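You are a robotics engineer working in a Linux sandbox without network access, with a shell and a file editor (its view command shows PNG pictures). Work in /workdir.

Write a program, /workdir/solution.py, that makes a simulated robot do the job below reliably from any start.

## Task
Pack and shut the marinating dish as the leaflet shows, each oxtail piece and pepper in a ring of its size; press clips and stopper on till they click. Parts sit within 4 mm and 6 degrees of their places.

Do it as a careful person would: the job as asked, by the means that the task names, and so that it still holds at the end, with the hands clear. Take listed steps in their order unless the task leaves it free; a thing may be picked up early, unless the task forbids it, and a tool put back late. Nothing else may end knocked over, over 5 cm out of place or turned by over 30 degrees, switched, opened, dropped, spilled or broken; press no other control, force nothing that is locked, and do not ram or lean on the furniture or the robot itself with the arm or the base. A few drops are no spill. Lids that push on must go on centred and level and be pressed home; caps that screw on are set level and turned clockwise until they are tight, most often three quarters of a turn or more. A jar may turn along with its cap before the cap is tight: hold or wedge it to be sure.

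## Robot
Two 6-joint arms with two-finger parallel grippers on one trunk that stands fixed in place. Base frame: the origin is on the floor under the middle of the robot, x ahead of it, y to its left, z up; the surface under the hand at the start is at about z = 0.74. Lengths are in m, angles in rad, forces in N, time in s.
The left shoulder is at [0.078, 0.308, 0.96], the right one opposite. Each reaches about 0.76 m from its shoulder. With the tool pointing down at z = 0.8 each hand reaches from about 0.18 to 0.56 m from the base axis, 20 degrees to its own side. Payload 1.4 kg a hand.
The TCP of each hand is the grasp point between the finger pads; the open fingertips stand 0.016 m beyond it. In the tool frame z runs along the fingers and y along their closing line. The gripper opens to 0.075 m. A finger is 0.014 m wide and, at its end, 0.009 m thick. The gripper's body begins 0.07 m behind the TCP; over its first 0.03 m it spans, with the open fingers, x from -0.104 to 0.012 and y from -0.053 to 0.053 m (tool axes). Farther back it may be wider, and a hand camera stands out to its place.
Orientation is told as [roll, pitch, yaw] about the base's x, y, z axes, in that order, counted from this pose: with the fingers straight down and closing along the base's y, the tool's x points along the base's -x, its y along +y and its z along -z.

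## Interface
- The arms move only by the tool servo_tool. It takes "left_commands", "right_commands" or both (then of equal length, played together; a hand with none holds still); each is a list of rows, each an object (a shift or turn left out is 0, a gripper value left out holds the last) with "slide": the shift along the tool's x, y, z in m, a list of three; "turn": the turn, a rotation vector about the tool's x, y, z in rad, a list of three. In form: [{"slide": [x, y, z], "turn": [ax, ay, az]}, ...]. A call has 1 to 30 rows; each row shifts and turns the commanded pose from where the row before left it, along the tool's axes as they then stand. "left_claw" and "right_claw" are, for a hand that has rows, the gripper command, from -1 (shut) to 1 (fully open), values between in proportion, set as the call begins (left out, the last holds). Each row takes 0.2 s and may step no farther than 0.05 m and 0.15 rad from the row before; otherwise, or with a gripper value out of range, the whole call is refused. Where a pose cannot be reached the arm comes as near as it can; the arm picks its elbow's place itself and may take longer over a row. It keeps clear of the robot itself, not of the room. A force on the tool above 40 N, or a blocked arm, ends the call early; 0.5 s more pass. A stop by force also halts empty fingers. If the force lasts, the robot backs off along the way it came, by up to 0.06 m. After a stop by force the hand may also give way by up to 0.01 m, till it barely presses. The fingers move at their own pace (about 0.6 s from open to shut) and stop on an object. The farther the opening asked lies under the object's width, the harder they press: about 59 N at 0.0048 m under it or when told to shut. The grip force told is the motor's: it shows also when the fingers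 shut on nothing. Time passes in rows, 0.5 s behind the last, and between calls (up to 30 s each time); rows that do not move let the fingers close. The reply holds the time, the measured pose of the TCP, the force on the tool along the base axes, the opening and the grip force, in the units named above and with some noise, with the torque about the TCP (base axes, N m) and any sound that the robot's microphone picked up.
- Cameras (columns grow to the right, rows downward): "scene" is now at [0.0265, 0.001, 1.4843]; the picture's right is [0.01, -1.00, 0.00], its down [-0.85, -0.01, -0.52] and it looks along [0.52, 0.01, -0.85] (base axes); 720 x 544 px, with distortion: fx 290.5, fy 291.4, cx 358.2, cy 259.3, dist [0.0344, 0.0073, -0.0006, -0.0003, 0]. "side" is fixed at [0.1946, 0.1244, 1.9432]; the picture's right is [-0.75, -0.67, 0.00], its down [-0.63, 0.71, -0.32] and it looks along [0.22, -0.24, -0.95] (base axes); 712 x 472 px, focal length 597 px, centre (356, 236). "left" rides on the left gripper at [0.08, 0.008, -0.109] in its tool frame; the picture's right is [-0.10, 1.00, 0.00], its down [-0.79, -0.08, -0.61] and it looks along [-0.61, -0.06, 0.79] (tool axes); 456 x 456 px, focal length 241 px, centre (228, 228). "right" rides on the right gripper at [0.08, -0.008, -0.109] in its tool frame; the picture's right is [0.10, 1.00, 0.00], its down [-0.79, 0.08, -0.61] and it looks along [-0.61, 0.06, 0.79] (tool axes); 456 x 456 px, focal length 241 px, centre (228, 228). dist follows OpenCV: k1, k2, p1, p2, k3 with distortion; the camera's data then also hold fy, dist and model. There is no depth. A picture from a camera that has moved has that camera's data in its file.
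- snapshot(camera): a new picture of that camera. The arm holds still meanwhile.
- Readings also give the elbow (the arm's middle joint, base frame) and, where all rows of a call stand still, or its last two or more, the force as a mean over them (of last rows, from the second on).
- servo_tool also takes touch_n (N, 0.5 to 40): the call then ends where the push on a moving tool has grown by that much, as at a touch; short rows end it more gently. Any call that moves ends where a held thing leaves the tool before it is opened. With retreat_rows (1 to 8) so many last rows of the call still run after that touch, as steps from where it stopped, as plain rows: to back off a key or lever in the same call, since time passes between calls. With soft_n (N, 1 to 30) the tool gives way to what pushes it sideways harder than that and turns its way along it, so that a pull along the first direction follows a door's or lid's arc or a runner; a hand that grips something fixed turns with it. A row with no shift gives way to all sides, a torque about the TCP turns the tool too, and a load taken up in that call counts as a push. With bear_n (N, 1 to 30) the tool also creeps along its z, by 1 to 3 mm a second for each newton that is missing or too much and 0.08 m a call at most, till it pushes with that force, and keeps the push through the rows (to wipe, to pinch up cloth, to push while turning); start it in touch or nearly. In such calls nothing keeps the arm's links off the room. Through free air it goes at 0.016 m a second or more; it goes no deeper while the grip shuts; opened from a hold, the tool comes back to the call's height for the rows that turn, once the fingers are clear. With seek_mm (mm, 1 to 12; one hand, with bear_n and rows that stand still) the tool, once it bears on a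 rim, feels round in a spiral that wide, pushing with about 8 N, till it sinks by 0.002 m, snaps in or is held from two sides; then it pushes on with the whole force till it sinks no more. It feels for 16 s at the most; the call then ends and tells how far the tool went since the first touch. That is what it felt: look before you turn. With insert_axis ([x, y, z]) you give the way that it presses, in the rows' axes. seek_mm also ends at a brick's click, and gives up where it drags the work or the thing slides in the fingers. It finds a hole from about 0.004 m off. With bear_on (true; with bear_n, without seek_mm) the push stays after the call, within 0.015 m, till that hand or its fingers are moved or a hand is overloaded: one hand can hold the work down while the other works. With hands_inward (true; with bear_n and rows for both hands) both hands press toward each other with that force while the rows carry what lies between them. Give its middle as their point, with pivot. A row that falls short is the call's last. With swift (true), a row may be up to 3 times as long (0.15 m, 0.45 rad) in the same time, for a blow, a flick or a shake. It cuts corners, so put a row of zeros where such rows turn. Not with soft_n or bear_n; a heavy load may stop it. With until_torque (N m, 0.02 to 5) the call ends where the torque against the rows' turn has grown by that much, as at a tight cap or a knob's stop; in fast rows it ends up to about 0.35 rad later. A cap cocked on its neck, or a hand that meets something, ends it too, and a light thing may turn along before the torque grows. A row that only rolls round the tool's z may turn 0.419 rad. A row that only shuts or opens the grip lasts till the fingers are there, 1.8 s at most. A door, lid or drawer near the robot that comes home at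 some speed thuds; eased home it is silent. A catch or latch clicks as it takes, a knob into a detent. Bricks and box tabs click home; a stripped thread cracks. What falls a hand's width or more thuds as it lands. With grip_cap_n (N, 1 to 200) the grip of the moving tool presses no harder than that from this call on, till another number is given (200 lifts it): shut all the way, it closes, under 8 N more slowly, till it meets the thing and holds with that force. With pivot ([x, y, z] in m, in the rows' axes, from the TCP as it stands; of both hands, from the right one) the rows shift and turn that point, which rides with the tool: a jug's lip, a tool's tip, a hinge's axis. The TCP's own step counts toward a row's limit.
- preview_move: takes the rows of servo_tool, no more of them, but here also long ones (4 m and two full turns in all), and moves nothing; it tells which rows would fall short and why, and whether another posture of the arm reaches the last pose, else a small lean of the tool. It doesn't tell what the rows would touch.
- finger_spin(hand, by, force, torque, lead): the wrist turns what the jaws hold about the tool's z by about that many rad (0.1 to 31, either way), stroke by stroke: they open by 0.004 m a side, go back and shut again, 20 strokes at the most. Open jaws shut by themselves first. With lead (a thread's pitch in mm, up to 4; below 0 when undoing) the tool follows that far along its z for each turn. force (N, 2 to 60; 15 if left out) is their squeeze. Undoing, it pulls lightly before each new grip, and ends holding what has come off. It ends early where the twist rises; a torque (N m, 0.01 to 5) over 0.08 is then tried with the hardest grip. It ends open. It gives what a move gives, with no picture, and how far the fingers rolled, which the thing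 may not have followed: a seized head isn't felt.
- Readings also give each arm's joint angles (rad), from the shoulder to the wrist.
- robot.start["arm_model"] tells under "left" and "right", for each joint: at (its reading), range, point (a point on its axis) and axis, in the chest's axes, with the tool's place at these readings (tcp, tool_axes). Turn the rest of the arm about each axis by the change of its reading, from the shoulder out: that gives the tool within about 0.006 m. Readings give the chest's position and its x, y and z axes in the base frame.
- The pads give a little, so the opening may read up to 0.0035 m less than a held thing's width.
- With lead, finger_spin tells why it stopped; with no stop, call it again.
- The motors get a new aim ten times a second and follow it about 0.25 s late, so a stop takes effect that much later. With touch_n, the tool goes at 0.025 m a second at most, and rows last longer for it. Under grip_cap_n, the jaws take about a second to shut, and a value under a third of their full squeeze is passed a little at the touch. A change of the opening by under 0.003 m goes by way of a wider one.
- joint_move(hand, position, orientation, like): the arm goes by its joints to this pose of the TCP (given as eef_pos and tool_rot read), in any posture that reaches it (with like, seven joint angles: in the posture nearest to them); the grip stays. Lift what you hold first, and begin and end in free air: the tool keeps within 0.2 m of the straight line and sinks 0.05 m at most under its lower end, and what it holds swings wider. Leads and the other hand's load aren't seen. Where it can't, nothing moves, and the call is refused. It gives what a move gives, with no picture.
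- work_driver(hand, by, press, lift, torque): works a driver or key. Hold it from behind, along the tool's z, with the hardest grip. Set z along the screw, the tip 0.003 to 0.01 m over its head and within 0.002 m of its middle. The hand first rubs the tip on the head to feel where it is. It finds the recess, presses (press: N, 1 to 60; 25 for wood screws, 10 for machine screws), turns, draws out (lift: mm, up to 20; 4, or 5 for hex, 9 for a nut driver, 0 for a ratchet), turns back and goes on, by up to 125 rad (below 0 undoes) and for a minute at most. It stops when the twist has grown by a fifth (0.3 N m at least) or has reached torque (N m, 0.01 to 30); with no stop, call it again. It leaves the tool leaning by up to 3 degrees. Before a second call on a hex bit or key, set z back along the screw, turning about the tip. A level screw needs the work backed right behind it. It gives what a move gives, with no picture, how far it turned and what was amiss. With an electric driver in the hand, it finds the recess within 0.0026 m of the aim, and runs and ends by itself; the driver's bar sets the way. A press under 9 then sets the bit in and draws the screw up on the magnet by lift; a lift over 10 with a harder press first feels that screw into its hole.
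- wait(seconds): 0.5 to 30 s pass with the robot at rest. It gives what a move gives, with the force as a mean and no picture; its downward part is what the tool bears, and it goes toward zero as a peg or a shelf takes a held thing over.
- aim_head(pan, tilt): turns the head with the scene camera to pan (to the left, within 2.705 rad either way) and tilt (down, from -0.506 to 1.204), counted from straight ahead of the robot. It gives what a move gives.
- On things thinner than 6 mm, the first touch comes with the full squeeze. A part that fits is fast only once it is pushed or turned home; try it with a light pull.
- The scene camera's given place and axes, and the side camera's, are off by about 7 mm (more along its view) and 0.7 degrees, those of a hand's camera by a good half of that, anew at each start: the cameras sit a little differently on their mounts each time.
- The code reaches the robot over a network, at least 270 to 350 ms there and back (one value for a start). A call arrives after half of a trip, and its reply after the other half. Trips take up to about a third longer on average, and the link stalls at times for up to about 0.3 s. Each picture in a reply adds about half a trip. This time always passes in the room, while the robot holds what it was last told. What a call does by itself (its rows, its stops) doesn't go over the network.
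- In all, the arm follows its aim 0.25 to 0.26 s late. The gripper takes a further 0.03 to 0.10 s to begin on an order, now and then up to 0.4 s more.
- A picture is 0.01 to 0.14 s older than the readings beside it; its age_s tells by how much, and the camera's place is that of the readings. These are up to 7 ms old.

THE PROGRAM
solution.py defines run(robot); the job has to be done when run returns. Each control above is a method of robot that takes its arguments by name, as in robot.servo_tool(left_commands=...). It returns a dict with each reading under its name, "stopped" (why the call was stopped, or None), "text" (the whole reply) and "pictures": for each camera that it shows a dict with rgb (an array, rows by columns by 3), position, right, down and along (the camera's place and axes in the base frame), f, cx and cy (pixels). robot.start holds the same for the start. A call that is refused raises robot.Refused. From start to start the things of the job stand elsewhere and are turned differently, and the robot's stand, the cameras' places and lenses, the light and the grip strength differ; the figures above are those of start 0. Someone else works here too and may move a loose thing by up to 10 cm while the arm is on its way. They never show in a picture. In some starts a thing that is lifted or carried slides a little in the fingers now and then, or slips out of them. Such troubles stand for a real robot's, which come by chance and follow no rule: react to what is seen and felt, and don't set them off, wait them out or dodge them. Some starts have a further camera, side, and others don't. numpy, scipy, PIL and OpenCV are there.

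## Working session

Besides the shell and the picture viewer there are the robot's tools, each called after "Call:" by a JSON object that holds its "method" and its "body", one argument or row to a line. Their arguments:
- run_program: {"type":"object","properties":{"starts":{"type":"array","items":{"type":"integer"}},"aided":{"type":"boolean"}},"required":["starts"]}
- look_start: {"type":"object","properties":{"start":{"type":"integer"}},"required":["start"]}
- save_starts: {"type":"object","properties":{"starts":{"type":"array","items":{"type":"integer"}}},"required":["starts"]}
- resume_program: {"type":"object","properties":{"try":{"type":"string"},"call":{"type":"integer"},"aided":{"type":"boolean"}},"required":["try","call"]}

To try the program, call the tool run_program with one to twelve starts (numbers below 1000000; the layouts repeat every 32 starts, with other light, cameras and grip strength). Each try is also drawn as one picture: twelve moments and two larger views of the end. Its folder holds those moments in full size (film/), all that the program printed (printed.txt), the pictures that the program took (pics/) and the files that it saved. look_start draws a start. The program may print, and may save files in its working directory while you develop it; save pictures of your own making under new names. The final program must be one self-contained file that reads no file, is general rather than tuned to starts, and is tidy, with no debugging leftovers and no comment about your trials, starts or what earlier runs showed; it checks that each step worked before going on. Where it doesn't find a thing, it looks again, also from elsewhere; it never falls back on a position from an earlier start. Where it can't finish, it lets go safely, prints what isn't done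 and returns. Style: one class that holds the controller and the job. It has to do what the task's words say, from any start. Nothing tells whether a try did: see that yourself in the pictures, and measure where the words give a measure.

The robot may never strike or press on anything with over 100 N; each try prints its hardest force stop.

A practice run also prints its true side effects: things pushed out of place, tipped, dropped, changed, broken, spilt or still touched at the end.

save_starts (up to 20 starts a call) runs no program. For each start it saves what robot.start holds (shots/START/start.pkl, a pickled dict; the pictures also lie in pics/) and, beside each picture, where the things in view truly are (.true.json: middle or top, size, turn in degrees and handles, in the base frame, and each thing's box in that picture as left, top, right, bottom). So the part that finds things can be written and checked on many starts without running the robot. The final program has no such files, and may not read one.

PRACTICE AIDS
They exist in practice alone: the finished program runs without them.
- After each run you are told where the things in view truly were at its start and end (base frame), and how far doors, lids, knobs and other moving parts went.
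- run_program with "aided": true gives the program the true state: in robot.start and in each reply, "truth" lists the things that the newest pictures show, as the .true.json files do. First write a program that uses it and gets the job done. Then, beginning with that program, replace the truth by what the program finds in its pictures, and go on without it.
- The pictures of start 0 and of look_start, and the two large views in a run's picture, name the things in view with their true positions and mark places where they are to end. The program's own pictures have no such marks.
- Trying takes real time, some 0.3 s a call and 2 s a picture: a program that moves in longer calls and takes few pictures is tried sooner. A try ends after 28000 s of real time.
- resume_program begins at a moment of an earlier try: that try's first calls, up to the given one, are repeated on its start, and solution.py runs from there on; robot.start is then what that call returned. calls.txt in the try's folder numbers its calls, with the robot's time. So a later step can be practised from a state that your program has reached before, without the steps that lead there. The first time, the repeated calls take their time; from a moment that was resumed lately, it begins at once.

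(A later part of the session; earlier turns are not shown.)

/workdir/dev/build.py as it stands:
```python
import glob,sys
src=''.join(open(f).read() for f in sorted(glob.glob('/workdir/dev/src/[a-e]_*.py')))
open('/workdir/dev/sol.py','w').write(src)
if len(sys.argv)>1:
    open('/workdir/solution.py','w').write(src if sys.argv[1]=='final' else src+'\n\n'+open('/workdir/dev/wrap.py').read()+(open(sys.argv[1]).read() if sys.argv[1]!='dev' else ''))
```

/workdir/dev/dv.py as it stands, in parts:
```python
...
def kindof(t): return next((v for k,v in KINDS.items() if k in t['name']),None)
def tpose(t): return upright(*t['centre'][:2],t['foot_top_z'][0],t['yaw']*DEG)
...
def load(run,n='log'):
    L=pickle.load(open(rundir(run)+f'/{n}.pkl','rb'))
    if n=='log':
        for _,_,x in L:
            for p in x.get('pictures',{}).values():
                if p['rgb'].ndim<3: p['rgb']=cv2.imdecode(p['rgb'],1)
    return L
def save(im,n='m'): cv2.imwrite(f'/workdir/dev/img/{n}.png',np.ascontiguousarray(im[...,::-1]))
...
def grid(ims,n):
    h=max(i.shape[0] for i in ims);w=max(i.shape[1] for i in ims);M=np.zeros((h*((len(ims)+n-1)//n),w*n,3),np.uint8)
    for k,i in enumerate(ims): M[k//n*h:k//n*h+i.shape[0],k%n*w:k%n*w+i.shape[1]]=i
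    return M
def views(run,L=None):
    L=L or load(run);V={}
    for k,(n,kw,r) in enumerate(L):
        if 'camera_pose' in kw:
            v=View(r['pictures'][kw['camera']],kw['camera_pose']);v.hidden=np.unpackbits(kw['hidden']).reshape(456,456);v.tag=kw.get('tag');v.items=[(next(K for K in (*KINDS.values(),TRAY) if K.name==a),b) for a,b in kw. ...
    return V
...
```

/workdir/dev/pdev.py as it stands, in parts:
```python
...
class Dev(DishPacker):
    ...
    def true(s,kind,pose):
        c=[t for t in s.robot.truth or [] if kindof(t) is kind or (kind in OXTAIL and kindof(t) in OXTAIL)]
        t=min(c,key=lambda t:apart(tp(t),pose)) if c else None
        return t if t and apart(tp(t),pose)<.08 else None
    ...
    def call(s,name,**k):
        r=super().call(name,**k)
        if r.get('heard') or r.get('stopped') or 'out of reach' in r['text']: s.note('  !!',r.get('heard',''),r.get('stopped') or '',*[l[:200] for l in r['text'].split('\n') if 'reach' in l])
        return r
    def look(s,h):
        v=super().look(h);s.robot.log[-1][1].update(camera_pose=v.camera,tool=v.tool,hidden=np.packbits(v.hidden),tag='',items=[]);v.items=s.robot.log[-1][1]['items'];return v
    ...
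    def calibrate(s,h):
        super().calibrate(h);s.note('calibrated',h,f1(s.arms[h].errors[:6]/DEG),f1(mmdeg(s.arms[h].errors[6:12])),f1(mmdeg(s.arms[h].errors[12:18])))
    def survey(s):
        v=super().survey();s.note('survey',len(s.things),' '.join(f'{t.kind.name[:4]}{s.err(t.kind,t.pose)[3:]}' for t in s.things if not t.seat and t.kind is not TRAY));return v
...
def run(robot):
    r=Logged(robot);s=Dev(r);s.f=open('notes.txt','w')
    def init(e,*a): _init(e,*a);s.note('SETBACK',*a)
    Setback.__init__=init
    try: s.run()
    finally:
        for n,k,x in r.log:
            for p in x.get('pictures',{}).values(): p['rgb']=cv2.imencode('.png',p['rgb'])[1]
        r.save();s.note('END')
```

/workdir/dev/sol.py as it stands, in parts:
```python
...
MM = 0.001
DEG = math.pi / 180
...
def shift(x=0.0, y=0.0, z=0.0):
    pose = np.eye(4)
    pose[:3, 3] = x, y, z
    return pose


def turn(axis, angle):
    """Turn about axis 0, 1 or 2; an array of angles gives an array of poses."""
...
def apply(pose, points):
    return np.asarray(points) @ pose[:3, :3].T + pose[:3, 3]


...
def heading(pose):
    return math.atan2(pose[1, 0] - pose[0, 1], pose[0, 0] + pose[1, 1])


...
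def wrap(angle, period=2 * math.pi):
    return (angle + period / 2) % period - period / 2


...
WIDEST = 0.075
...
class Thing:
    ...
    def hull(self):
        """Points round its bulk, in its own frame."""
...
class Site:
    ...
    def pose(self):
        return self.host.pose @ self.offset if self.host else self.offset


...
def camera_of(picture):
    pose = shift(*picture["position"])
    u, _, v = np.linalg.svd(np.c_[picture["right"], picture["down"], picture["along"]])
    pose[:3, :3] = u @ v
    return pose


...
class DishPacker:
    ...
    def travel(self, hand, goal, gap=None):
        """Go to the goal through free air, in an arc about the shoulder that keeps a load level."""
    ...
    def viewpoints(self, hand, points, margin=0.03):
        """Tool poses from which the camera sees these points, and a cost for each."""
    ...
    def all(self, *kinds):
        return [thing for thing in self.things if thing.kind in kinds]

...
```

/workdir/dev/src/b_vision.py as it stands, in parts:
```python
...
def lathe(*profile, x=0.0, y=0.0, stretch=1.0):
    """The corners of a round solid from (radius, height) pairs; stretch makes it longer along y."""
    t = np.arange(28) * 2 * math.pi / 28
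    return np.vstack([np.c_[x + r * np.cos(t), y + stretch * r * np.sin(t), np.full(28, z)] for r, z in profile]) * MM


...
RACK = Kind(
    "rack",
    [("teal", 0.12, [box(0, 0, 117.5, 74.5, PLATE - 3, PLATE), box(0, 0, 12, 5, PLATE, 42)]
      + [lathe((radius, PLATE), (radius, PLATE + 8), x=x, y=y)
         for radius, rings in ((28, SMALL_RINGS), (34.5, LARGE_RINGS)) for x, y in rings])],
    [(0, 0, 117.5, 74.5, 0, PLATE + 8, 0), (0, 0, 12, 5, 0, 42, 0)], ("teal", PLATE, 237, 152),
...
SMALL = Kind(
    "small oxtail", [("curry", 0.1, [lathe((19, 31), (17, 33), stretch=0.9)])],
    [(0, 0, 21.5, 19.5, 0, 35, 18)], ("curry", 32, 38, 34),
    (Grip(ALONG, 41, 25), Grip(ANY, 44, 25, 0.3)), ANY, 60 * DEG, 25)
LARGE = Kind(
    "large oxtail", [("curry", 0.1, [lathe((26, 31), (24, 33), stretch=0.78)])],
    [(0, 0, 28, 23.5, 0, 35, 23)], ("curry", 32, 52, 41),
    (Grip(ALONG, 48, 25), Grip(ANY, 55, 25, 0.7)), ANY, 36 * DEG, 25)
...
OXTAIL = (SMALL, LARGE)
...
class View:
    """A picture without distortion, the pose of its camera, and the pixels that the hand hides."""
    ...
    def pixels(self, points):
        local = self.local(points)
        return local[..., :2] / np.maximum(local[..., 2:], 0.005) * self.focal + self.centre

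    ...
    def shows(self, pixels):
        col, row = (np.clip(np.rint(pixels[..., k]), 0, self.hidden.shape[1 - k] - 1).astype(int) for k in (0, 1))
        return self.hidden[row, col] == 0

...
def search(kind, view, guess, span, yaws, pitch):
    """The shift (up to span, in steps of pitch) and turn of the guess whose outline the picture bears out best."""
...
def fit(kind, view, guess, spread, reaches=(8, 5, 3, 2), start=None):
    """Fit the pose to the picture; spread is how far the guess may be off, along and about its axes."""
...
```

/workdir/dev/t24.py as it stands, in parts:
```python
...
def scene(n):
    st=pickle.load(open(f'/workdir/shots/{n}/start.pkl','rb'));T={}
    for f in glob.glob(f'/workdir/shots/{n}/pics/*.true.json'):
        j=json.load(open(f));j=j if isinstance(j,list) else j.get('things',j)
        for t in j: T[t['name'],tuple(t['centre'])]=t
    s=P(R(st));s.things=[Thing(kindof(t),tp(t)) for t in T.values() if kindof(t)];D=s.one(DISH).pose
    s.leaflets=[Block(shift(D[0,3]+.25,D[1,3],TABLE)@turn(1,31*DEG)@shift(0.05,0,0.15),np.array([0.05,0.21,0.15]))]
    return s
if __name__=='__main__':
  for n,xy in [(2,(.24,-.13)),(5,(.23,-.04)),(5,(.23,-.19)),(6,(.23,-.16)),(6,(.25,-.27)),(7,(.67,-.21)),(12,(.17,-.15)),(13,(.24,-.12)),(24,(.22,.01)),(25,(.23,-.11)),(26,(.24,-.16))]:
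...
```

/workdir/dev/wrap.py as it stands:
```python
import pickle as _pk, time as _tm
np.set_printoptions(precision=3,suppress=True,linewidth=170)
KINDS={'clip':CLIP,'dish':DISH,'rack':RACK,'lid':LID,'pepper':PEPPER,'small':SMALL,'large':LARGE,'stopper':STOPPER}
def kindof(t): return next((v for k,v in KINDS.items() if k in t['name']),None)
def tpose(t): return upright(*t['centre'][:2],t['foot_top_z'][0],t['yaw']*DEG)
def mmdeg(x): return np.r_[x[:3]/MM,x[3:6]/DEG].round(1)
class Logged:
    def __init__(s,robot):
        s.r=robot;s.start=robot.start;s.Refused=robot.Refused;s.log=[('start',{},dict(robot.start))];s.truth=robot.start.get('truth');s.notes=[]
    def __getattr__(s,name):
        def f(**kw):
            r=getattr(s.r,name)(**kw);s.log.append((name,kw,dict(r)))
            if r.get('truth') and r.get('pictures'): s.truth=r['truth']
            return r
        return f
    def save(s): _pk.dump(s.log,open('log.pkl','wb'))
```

```bash
cd /workdir/dev; cat > t26.py <<'E'
from dv import *
# cameras relative to the true rack, from pictures with many holes
OBS=[]
for run in ('018_start21','018_start16'):
    V=views(run)
    for k,v in V.items():
        R=[p for K,p in v.items if K is RACK];t=[t for t in v.truth if kindof(t) is RACK]
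        if not R or not t or t[0]['foot_top_z'][0]<.744 or t[0]['foot_top_z'][0]>.748: continue
        s=fit(RACK,v,R[0],[.01,.01,.004,.01,.01,.1],(3,2,2))
        if s.holes<14: continue
        T=tpose(t[0]);T=T@turn(2,math.pi*round(wrap(heading(s.pose)-heading(T))/math.pi))
        v.camera=T@np.linalg.inv(s.pose)@v.camera
        for q in v.truth:
            if kindof(q) in OXTAIL and q['tilt']<3 and v.shows(v.pixels(apply(tpose(q),lathe((15,32))))).mean()>.9 and np.linalg.norm(v.camera[:3,3]-tpose(q)[:3,3])<.27: OBS.append((kindof(q),tpose(q),v))
pickle.dump(OBS,open('oxobs.pkl','wb'))
g=np.arange(-36,36.1,.5)*MM;ims=[]
for K in OXTAIL:
    O=[o for o in OBS if o[0] is K];print(K.name,len(O))
    for h in (29,31,33,35):
        A=[];W=[]
        for _,P,v in O:
            px=v.pixels(apply(P,np.dstack(np.meshgrid(g,-g,h*MM)).reshape(-1,3))).reshape(len(g),len(g),2)
            im=cv2.remap(v.rgb,px.astype(np.float32),None,cv2.INTER_LINEAR).astype(float);A.append(im);W.append(v.shows(px))
        A=np.array(A);W=np.array(W)[...,None];M=(A*W).sum(0)/np.maximum(W.sum(0),1)
        im=cv2.resize(M.astype(np.uint8),None,fx=3,fy=3);cv2.drawMarker(im,(217,217),(0,255,0));ims.append(im)
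save(grid(ims,4))
E
python t26.py; grep -h '"size"' -m3 /workdir/shots/0/pics/*scene.true.json | head -3; python -c "
import json,glob
j=json.load(open(glob.glob('/workdir/shots/0/pics/*scene.true.json')[0]));j=j if isinstance(j,list) else j['things']
for t in j:
  if 'oxtail' in t['name'] or 'pepper' in t['name']: print(t)"
```

```text
small oxtail 7
large oxtail 4
{"time_s": 0.0, "things": [{"name": "marinating dish", "centre": [0.455, -0.2, 0.77], "size": [0.306, 0.164, 0.06], "yaw": -90.0, "tilt": 0, "foot_top_z": [0.74, 0.8], "box": [379, 233, 496, 295]}, {"name": "marinating rack", "centre": [0.595, 0.096, 0.761], "size": [0.235, 0.149, 0.042], "yaw": -89.0, "tilt": 0, "foot_top_z": [0.74, 0.782], "box": [292, 209, 370, 248]}, {"name": "large curried oxtail piece", "centre": [0.376, 0.154, 0.761], "size": [0.047, 0.056, 0.035], "yaw": -94.0, "tilt": 0, "foot_top_z": [0.744, 0.779], "box": [295, 277, 315, 299]}, {"name": "large curried oxtail piece", "centre": [0.451, 0.09, 0.761], "size": [0.047, 0.056, 0.035], "yaw": -4.0, "tilt": 0, "foot_top_z": [0.744, 0.779], "box": [321, 254, 340, 273]}, {"name": "large curried oxtail piece", "centre": [0.383, 0.016, 0.761], "size": [0.047, 0.056, 0.035], "yaw": 63.0, "tilt": 0, "foot_top_z": [0.744, 0.779], "box": [346, 275, 366, 297]}, {"name": "large curried oxtail piece", "centre": [0.55, 0.271, 0.757], "size": [0.047, 0.056, 0.035], "yaw": -155.0, "tilt": 0, "foot_top_z": [0.74, 0.775], "box": [264, 227, 283, 244]}, {"name": "small curried oxtail piece", "centre": [0.452, 0.267, 0.757], "size": [0.039, 0.043, 0.035], "yaw": 131.0, "tilt": 0, "foot_top_z": [0.74, 0.775], "box": [260, 256, 277, 273]}, {"name": "small curried oxtail piece", "centre": [0.451, 0.015, 0.761], "size": [0.039, 0.043, 0.035], "yaw": -4.0, "tilt":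 0, "foot_top_z": [0.744, 0.779], "box": [349, 257, 365, 273]}, {"name": "scotch bonnet pepper", "centre": [0.59, -0.207, 0.756], "size": [0.031, 0.031, 0.032], "yaw": 70.0, "tilt": 0, "foot_top_z": [0.74, 0.772], "box": [424, 223, 435, 234]}, {"name": "scotch bonnet pepper", "centre": [0.339, -0.146, 0.756], "size": [0.031, 0.031, 0.032], "yaw": -174.0, "tilt": 0, "foot_top_z": [0.74, 0.772], "box": [410, 297, 423, 309]}, {"name": "marinating lid", "centre": [0.499, -0.497, 0.757], "size": [0.306, 0.164, 0.034], "yaw": 14.0, "tilt": 0, "foot_top_z": [0.74, 0.774], "box": [499, 212, 583, 307]}, {"name": "lid clip", "centre": [0.65, -0.311, 0.751], "size": [0.016, 0.037, 0.023], "yaw": -35.0, "tilt": 0, "foot_top_z": [0.74, 0.763]}, {"name": "lid clip", "centre": [0.348, -0.234, 0.751], "size": [0.016, 0.037, 0.023], "yaw": -4.0, "tilt": 0, "foot_top_z": [0.74, 0.763], "box": [441, 296, 457, 306]}, {"name": "lid clip", "centre": [0.637, -0.065, 0.751], "size": [0.016, 0.037, 0.023], "yaw": -76.0, "tilt": 0, "foot_top_z": [0.74, 0.763], "box": [379, 210, 387, 224]}, {"name": "lid clip", "centre": [0.575, -0.306, 0.751], "size": [0.016, 0.037, 0.023], "yaw": -75.0, "tilt": 0, "foot_top_z": [0.74, 0.763]}, {"name": "vent stopper", "centre": [0.609, -0.128, 0.752], "size": [0.022, 0.022, 0.025], "yaw": 82.0, "tilt": 0, "foot_top_z": [0.74, 0.765], "box": [400, 218, 407, 227]}]}
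{'name': 'large curried oxtail piece', 'centre': [0.376, 0.154, 0.761], 'size': [0.047, 0.056, 0.035], 'yaw': -94.0, 'tilt': 0, 'foot_top_z': [0.744, 0.779], 'box': [295, 277, 315, 299]}
{'name': 'large curried oxtail piece', 'centre': [0.451, 0.09, 0.761], 'size': [0.047, 0.056, 0.035], 'yaw': -4.0, 'tilt': 0, 'foot_top_z': [0.744, 0.779], 'box': [321, 254, 340, 273]}
{'name': 'large curried oxtail piece', 'centre': [0.383, 0.016, 0.761], 'size': [0.047, 0.056, 0.035], 'yaw': 63.0, 'tilt': 0, 'foot_top_z': [0.744, 0.779], 'box': [346, 275, 366, 297]}
{'name': 'large curried oxtail piece', 'centre': [0.55, 0.271, 0.757], 'size': [0.047, 0.056, 0.035], 'yaw': -155.0, 'tilt': 0, 'foot_top_z': [0.74, 0.775], 'box': [264, 227, 283, 244]}
{'name': 'small curried oxtail piece', 'centre': [0.452, 0.267, 0.757], 'size': [0.039, 0.043, 0.035], 'yaw': 131.0, 'tilt': 0, 'foot_top_z': [0.74, 0.775], 'box': [260, 256, 277, 273]}
{'name': 'small curried oxtail piece', 'centre': [0.451, 0.015, 0.761], 'size': [0.039, 0.043, 0.035], 'yaw': -4.0, 'tilt': 0, 'foot_top_z': [0.744, 0.779], 'box': [349, 257, 365, 273]}
{'name': 'scotch bonnet pepper', 'centre': [0.59, -0.207, 0.756], 'size': [0.031, 0.031, 0.032], 'yaw': 70.0, 'tilt': 0, 'foot_top_z': [0.74, 0.772], 'box': [424, 223, 435, 234]}
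{'name': 'scotch bonnet pepper', 'centre': [0.339, -0.146, 0.756], 'size': [0.031, 0.031, 0.032], 'yaw': -174.0, 'tilt': 0, 'foot_top_z': [0.74, 0.772], 'box': [410, 297, 423, 309]}
```

View /workdir/dev/img/m.png

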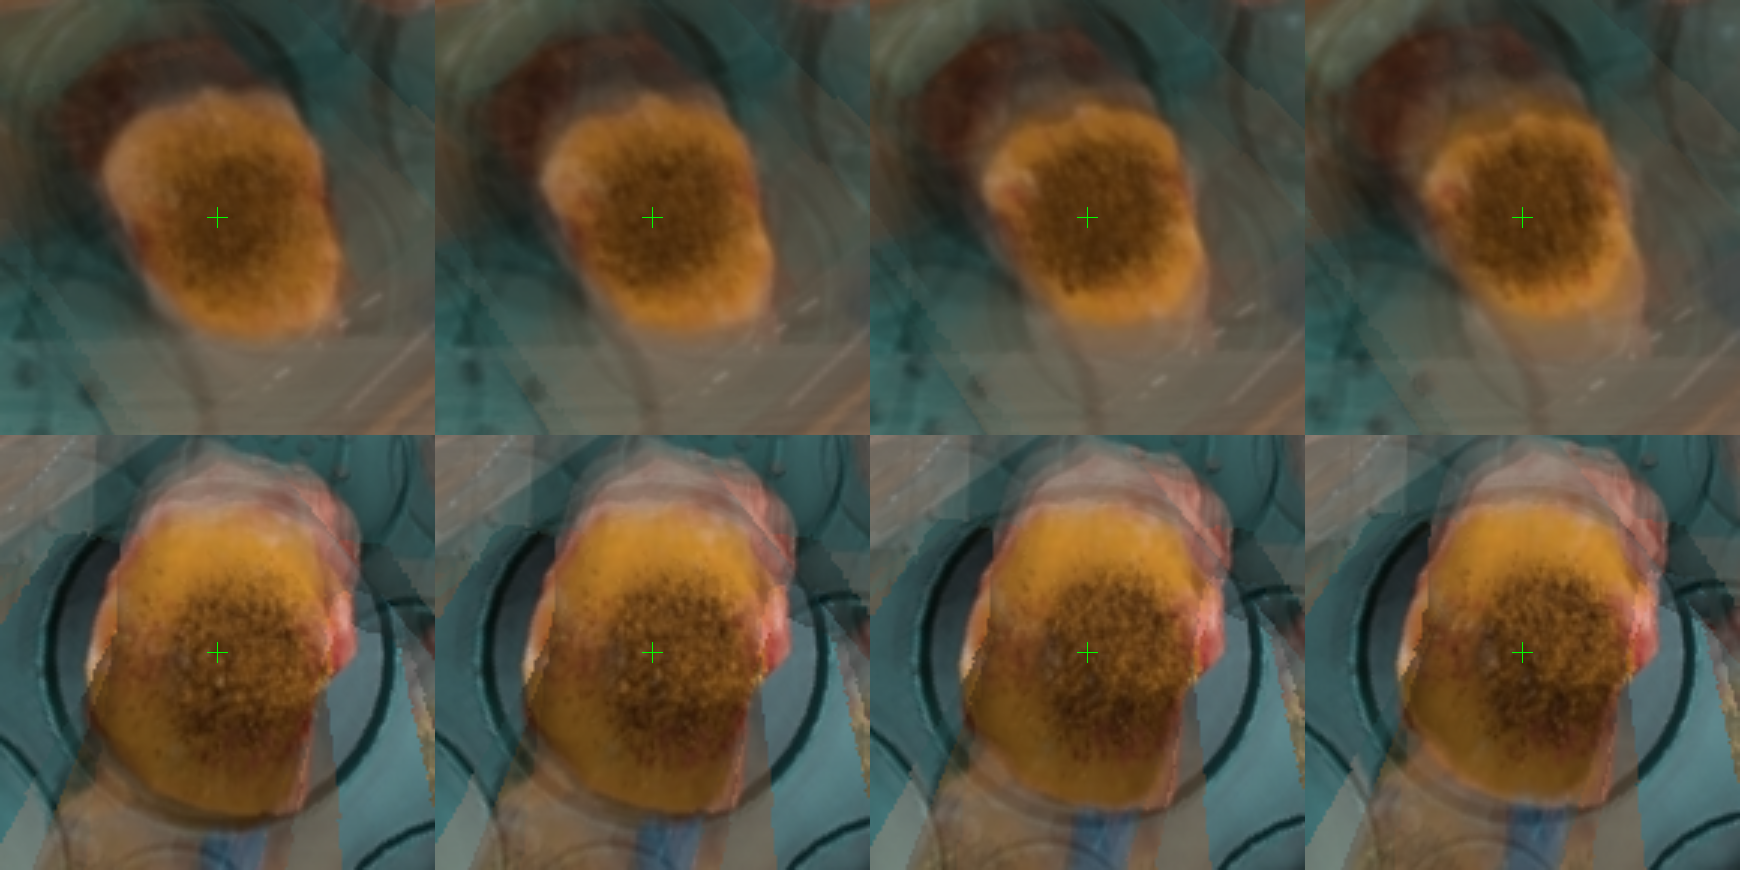

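```bash
cd /workdir/dev; cat > t27.py <<'E'
from dv import *
OBS=[]
for run in ('018_start21','018_start16'):
    V=views(run);E={'left':[],'right':[]}
    for k,v in V.items():
        R=[p for K,p in v.items if K is RACK];t=[t for t in v.truth if kindof(t) is RACK]
        if R and t and t[0]['foot_top_z'][0]<.748: E[v.hand].append((R[0]-tpose(t[0]))[:3,3])
    E={h:np.median(e,0) for h,e in E.items()};print(E)
    for k,v in V.items():
        if not v.items: continue
        v.camera=shift(*-E[v.hand])@v.camera;v.run=run
        for q in v.truth:
            if kindof(q) in OXTAIL and q['tilt']<3 and v.shows(v.pixels(apply(tpose(q),lathe((15,32))))).mean()>.95 and np.linalg.norm(v.camera[:3,3]-tpose(q)[:3,3])<.21: OBS.append((kindof(q),tpose(q),v))
pickle.dump(OBS,open('oxobs.pkl','wb'))
g=np.arange(-42,42.1,.4)*MM;ims=[]
for K in OXTAIL:
    O=[o for o in OBS if o[0] is K];print(K.name,len(O))
    def dirn(o): d=apply(np.linalg.inv(o[1]),o[2].camera[:3,3]);return math.atan2(d[1],d[0]),math.atan2(math.hypot(d[0],d[1]),d[2]-.032)
    O.sort(key=lambda o:dirn(o)[0])
    for o in [O[i] for i in np.linspace(0,len(O)-1,18).astype(int)]:
        _,P,v=o
        px=v.pixels(apply(P,np.dstack(np.meshgrid(g,-g,32*MM)).reshape(-1,3))).reshape(len(g),len(g),2)
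        im=cv2.remap(v.rgb,px.astype(np.float32),None,cv2.INTER_CUBIC);cv2.drawMarker(im,(105,105),(0,255,0),markerSize=8);cv2.putText(im,'%d %d'%tuple(np.array(dirn(o))/DEG),(2,12),0,.45,(255,255,0));ims.append(im)
save(grid(ims,9))
E
python t27.py
```

```text
{'left': array([-0.007,  0.004,  0.002]), 'right': array([-0.004,  0.01 ,  0.   ])}
{'left': array([-0.012, -0.006,  0.002]), 'right': array([-0.01 , -0.005,  0.   ])}
small oxtail 8
large oxtail 54
```

View /workdir/dev/img/m.png

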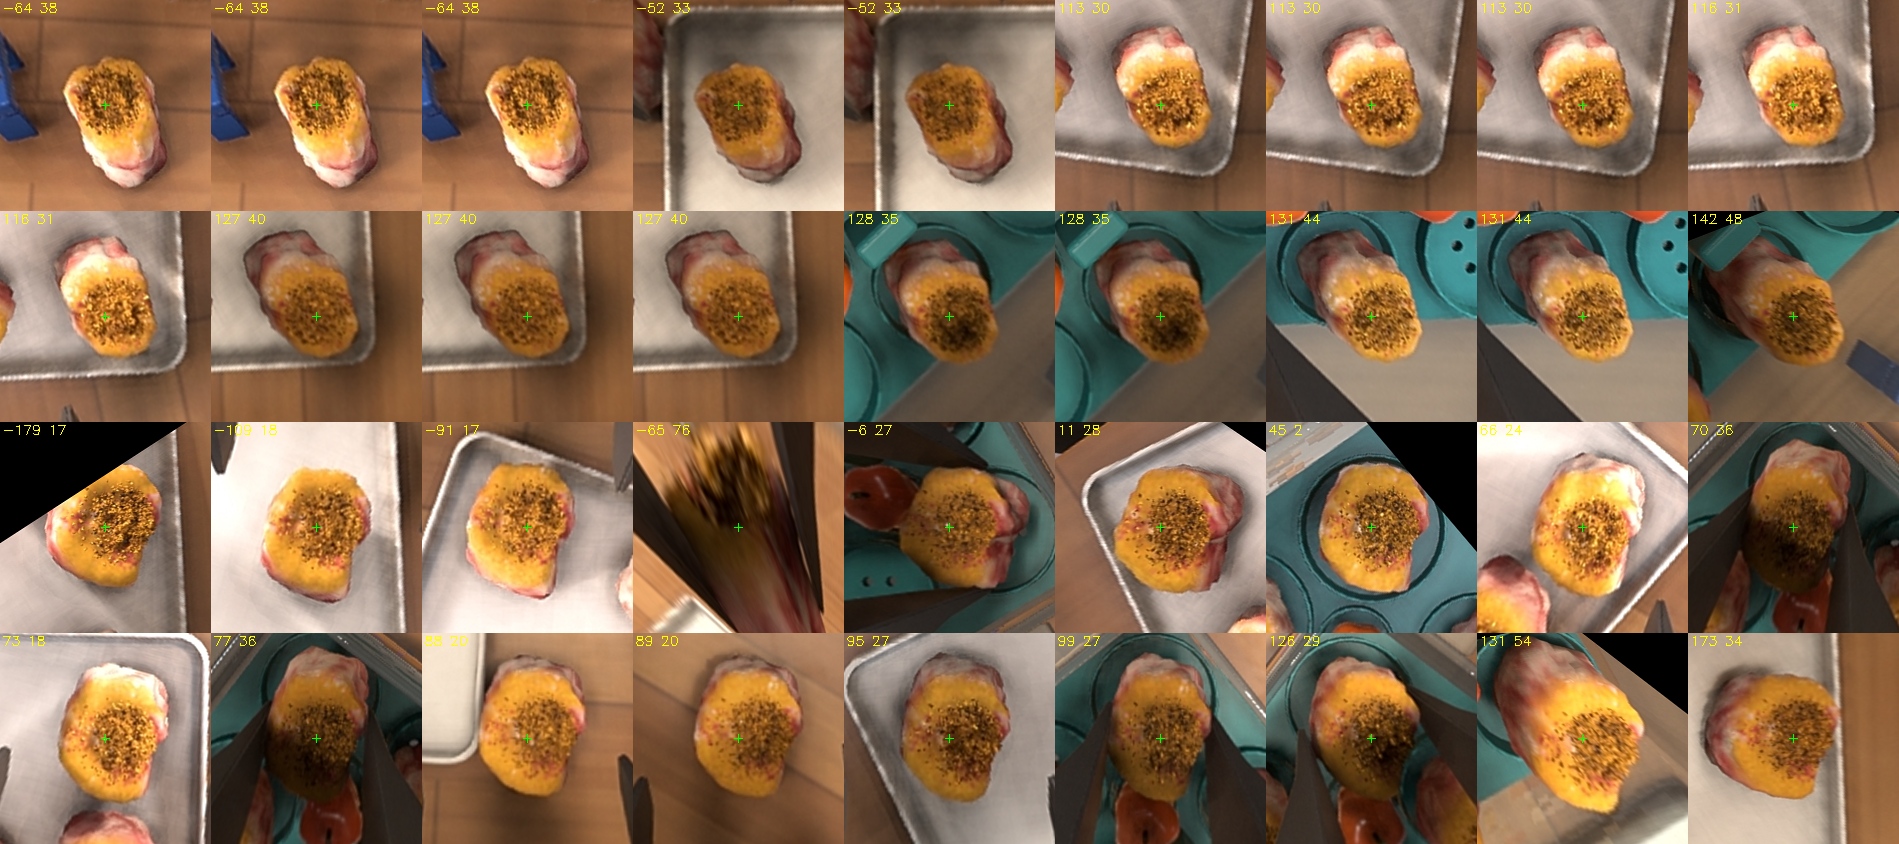

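```bash
cd /workdir/dev; python - <<'E'
s=open('pdev.py').read()
s=s.replace("    try: s.run()\n","    try: s.probe() if hasattr(s,'probe') else s.run()\n")
open('pdev.py','w').write(s)
E
cat > p8.txt <<'E'
def probe(s):
    s.call("aim_head", pan=-0.12, tilt=1.0);s.survey();s.calibrate('left');rng=np.random.default_rng(0)
    for t in s.all(SMALL)+s.all(LARGE)[:2]:
        seen=[]
        for i in range(9 if t.kind is SMALL else 5):
            try:
                P,c=s.viewpoints('left',apply(t.pose,t.hull()),.02)
                d=(P@s.arms['left'].mount)[:,:3,3]-t.pose[:3,3];r=np.linalg.norm(d,axis=1);d/=r[:,None]
                c=c*.15+r*10+sum(3*np.exp(-((d-e)**2).sum(1)/.08) for e in seen);j=c.argmin();seen.append(d[j])
                s.travel('left',P[j],WIDEST);s.look('left')
            except Setback: pass
Dev.probe=probe
E
cat pdev.py p8.txt > p8.py; python build.py p8.py
```

```text
(no output)
```

Call:
{"method": "run_program", "body": {
  "starts": [9,11,20],
  "aided": true
}}

```text
start 9: the program ran to its end; ended at 210 s after 78 calls; force stops 0; side effects: none; picture: runs/019_start9/film.png
truly, at the start (base frame, m): marinating dish middle [0.375, -0.069, 0.77], turned -94.0 degrees; marinating rack middle [0.556, 0.326, 0.761], turned -75.0 degrees; large curried oxtail piece middle [0.337, 0.309, 0.761], turned -100.0 degrees; large curried oxtail piece middle [0.381, 0.237, 0.761], turned -3.0 degrees; large curried oxtail piece middle [0.314, 0.162, 0.761], turned 64.0 degrees; large curried oxtail piece middle [0.375, 0.432, 0.757], turned -126.0 degrees; small curried oxtail piece middle [0.269, 0.44, 0.757], turned -162.0 degrees; small curried oxtail piece middle [0.381, 0.162, 0.761], turned -3.0 degrees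; scotch bonnet pepper middle [0.596, -0.048, 0.756], turned -72.0 degrees; scotch bonnet pepper middle [0.573, 0.135, 0.756], turned -151.0 degrees; marinating lid middle [0.453, -0.333, 0.757], turned 1.0 degrees; lid clip middle [0.507, -0.059, 0.751], turned 47.0 degrees; lid clip middle [0.494, 0.139, 0.751], turned 21.0 degrees; lid clip middle [0.517, -0.184, 0.751], turned -171.0 degrees; lid clip middle [0.563, -0.132, 0.751], turned -131.0 degrees; vent stopper middle [0.587, -0.189, 0.752], turned -149.0 degrees
truly, at the end (base frame, m): marinating dish middle [0.375, -0.069, 0.77], turned -94.0 degrees; marinating rack middle [0.556, 0.326, 0.761], turned -75.0 degrees; large curried oxtail piece middle [0.337, 0.309, 0.761], turned -100.0 degrees; large curried oxtail piece middle [0.381, 0.237, 0.761], turned -3.0 degrees; large curried oxtail piece middle [0.314, 0.162, 0.761], turned 64.0 degrees; large curried oxtail piece middle [0.375, 0.432, 0.757], turned -126.0 degrees; small curried oxtail piece middle [0.269, 0.44, 0.757], turned -162.0 degrees; small curried oxtail piece middle [0.381, 0.162, 0.761], turned -3.0 degrees; scotch bonnet pepper middle [0.596, -0.048, 0.756], turned -72.0 degrees; scotch bonnet pepper middle [0.573, 0.135, 0.756], turned -151.0 degrees; marinating lid middle [0.453, -0.333, 0.757], turned 1.0 degrees; lid clip middle [0.507, -0.059, 0.751], turned 47.0 degrees; lid clip middle [0.494, 0.139, 0.751], turned 21.0 degrees; lid clip middle [0.517, -0.184, 0.751], turned -171.0 degrees; lid clip middle [0.563, -0.132, 0.751], turned -131.0 degrees; vent stopper middle [0.587, -0.189, 0.752], turned -149.0 degrees

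start 11: the program ran to its end; ended at 198 s after 77 calls; force stops 0; side effects: none; picture: runs/019_start11/film.png
truly, at the start (base frame, m): marinating dish middle [0.355, -0.1, 0.77], turned -90.0 degrees; marinating rack middle [0.526, 0.239, 0.761], turned -92.0 degrees; large curried oxtail piece middle [0.361, 0.277, 0.761], turned -69.0 degrees; large curried oxtail piece middle [0.373, 0.405, 0.757], turned 177.0 degrees; large curried oxtail piece middle [0.287, 0.14, 0.761], turned 105.0 degrees; large curried oxtail piece middle [0.289, 0.23, 0.761], turned -1.0 degrees; small curried oxtail piece middle [0.218, 0.014, 0.757], turned 164.0 degrees; small curried oxtail piece middle [0.364, 0.126, 0.761], turned -2.0 degrees; scotch bonnet pepper middle [0.539, 0.034, 0.756], turned -65.0 degrees; scotch bonnet pepper middle [0.507, -0.069, 0.756], turned 67.0 degrees; marinating lid middle [0.396, -0.476, 0.757], turned -98.0 degrees; lid clip middle [0.514, -0.215, 0.751], turned -179.0 degrees; lid clip middle [0.487, -0.158, 0.751], turned -92.0 degrees; lid clip middle [0.566, -0.196, 0.751], turned 146.0 degrees; lid clip middle [0.41, -0.28, 0.751], turned 98.0 degrees; vent stopper middle [0.544, -0.148, 0.752], turned 170.0 degrees
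truly, at the end (base frame, m): marinating dish middle [0.355, -0.1, 0.77], turned -90.0 degrees; marinating rack middle [0.526, 0.239, 0.761], turned -92.0 degrees; large curried oxtail piece middle [0.361, 0.277, 0.761], turned -69.0 degrees; large curried oxtail piece middle [0.373, 0.405, 0.757], turned 177.0 degrees; large curried oxtail piece middle [0.287, 0.14, 0.761], turned 105.0 degrees; large curried oxtail piece middle [0.289, 0.23, 0.761], turned -1.0 degrees; small curried oxtail piece middle [0.218, 0.014, 0.757], turned 164.0 degrees; small curried oxtail piece middle [0.364, 0.126, 0.761], turned -2.0 degrees; scotch bonnet pepper middle [0.539, 0.034, 0.756], turned -65.0 degrees; scotch bonnet pepper middle [0.507, -0.069, 0.756], turned 67.0 degrees; marinating lid middle [0.396, -0.476, 0.757], turned -98.0 degrees; lid clip middle [0.514, -0.215, 0.751], turned -179.0 degrees; lid clip middle [0.487, -0.158, 0.751], turned -92.0 degrees; lid clip middle [0.566, -0.196, 0.751], turned 146.0 degrees; lid clip middle [0.41, -0.28, 0.751], turned 98.0 degrees; vent stopper middle [0.544, -0.148, 0.752], turned 170.0 degrees

start 20: the program ran to its end; ended at 217 s after 79 calls; force stops 0; side effects: none; picture: runs/019_start20/film.png
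truly, at the start (base frame, m): marinating dish middle [0.366, -0.103, 0.77], turned -94.0 degrees; marinating rack middle [0.583, 0.25, 0.761], turned -95.0 degrees; large curried oxtail piece middle [0.354, 0.275, 0.761], turned -70.0 degrees; large curried oxtail piece middle [0.354, 0.2, 0.761], turned -3.0 degrees; large curried oxtail piece middle [0.286, 0.125, 0.761], turned 64.0 degrees; large curried oxtail piece middle [0.268, 0.408, 0.757], turned 136.0 degrees; small curried oxtail piece middle [0.448, 0.301, 0.757], turned -106.0 degrees; small curried oxtail piece middle [0.354, 0.124, 0.761], turned -3.0 degrees; scotch bonnet pepper middle [0.508, -0.186, 0.756], turned -3.0 degrees; scotch bonnet pepper middle [0.55, 0.012, 0.756], turned 109.0 degrees; marinating lid middle [0.388, -0.389, 0.757], turned -1.0 degrees; lid clip middle [0.508, -0.086, 0.751], turned -86.0 degrees; lid clip middle [0.494, 0.011, 0.751], turned -16.0 degrees; lid clip middle [0.232, -0.036, 0.751], turned -151.0 degrees; lid clip middle [0.497, -0.256, 0.751], turned -53.0 degrees; vent stopper middle [0.552, -0.127, 0.752], turned 101.0 degrees
truly, at the end (base frame, m): marinating dish middle [0.366, -0.103, 0.77], turned -94.0 degrees; marinating rack middle [0.583, 0.25, 0.761], turned -95.0 degrees; large curried oxtail piece middle [0.354, 0.275, 0.761], turned -70.0 degrees; large curried oxtail piece middle [0.354, 0.2, 0.761], turned -3.0 degrees; large curried oxtail piece middle [0.286, 0.125, 0.761], turned 64.0 degrees; large curried oxtail piece middle [0.268, 0.408, 0.757], turned 136.0 degrees; small curried oxtail piece middle [0.448, 0.301, 0.757], turned -106.0 degrees; small curried oxtail piece middle [0.354, 0.124, 0.761], turned -3.0 degrees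; scotch bonnet pepper middle [0.508, -0.186, 0.756], turned -3.0 degrees; scotch bonnet pepper middle [0.55, 0.012, 0.756], turned 109.0 degrees; marinating lid middle [0.388, -0.389, 0.757], turned -1.0 degrees; lid clip middle [0.508, -0.086, 0.751], turned -86.0 degrees; lid clip middle [0.494, 0.011, 0.751], turned -16.0 degrees; lid clip middle [0.232, -0.036, 0.751], turned -151.0 degrees; lid clip middle [0.497, -0.256, 0.751], turned -53.0 degrees; vent stopper middle [0.552, -0.127, 0.752], turned 101.0 degrees
```

```bash
cd /workdir/dev; cat > ox1.py <<'E'
from dv import *
def tp(t): return tpose(t)@turn(2,math.pi/2)
def collect():
    OBS=[];VS=[]
    for run in ('019_start9','019_start11','019_start20'):
        L=load(run);V=views(run,L);T={}
        for _,_,r in L:
            for t in r.get('truth') or []: T[t['name'],tuple(t['centre'])]=t
        T=list(T.values());rack=[t for t in T if kindof(t) is RACK][0]
        ks=sorted(V);cal=ks[-1]
        # offset of the program's frame, from the head's sight of the rack
        p=[r for n,kw,r in L if kw.get('camera')=='scene'][1]['pictures']['scene'];v=View(p,camera_of(p))
        off=(fit(RACK,v,search(RACK,v,tpose(rack),.03,np.arange(-4,5,2)*DEG,.002),[.01,.01,1e-4,1e-4,1e-4,.1],(3,2,2)).pose-tpose(rack))[:3,3];print(run,off,len(ks))
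        for k in ks[-28:]:
            v=V[k];v.camera=shift(*-off)@v.camera;v.run=run;n=0
            for q in T:
                if kindof(q) in OXTAIL and v.shows(v.pixels(apply(tp(q),lathe((26,32),(26,0))))).mean()>.95 and np.linalg.norm(v.camera[:3,3]-tp(q)[:3,3])<.24:
                    d=v.camera[:3,3]-tp(q)[:3,3]
                    if d[2]>.62*np.linalg.norm(d): OBS.append((kindof(q).name,tp(q),len(VS),q['foot_top_z'][0]>.742));n+=1
            if n: VS.append(v)
    return OBS,VS
if __name__=='__main__':
    OBS,VS=collect();pickle.dump((OBS,VS),open('oxobs.pkl','wb'))
    g=np.arange(-42,42.1,.4)*MM;ims=[]
    for K in OXTAIL:
        O=[o for o in OBS if o[0]==K.name];print(K.name,len(O))
        def dirn(o): d=apply(np.linalg.inv(o[1]),VS[o[2]].camera[:3,3]);return math.atan2(d[1],d[0]),math.atan2(math.hypot(d[0],d[1]),d[2]-.032)
        O.sort(key=lambda o:dirn(o)[0])
        for o in [O[i] for i in np.linspace(0,len(O)-1,27 if K is SMALL else 9).astype(int)]:
            v=VS[o[2]];px=v.pixels(apply(o[1],np.dstack(np.meshgrid(g,-g,32*MM)).reshape(-1,3))).reshape(len(g),len(g),2)
            im=cv2.remap(v.rgb,px.astype(np.float32),None,cv2.INTER_CUBIC);cv2.drawMarker(im,(105,105),(0,255,0),markerSize=8);cv2.putText(im,'%d %d'%tuple(np.array(dirn(o))/DEG),(2,12),0,.45,(255,255,0));ims.append(im)
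    save(grid(ims,9))
E
python ox1.py
```

```text
019_start9 [ 0.    -0.007 -0.   ] 34
019_start11 [0.008 0.014 0.   ] 34
019_start20 [0.002 0.022 0.   ] 34
small oxtail 59
large oxtail 56
```

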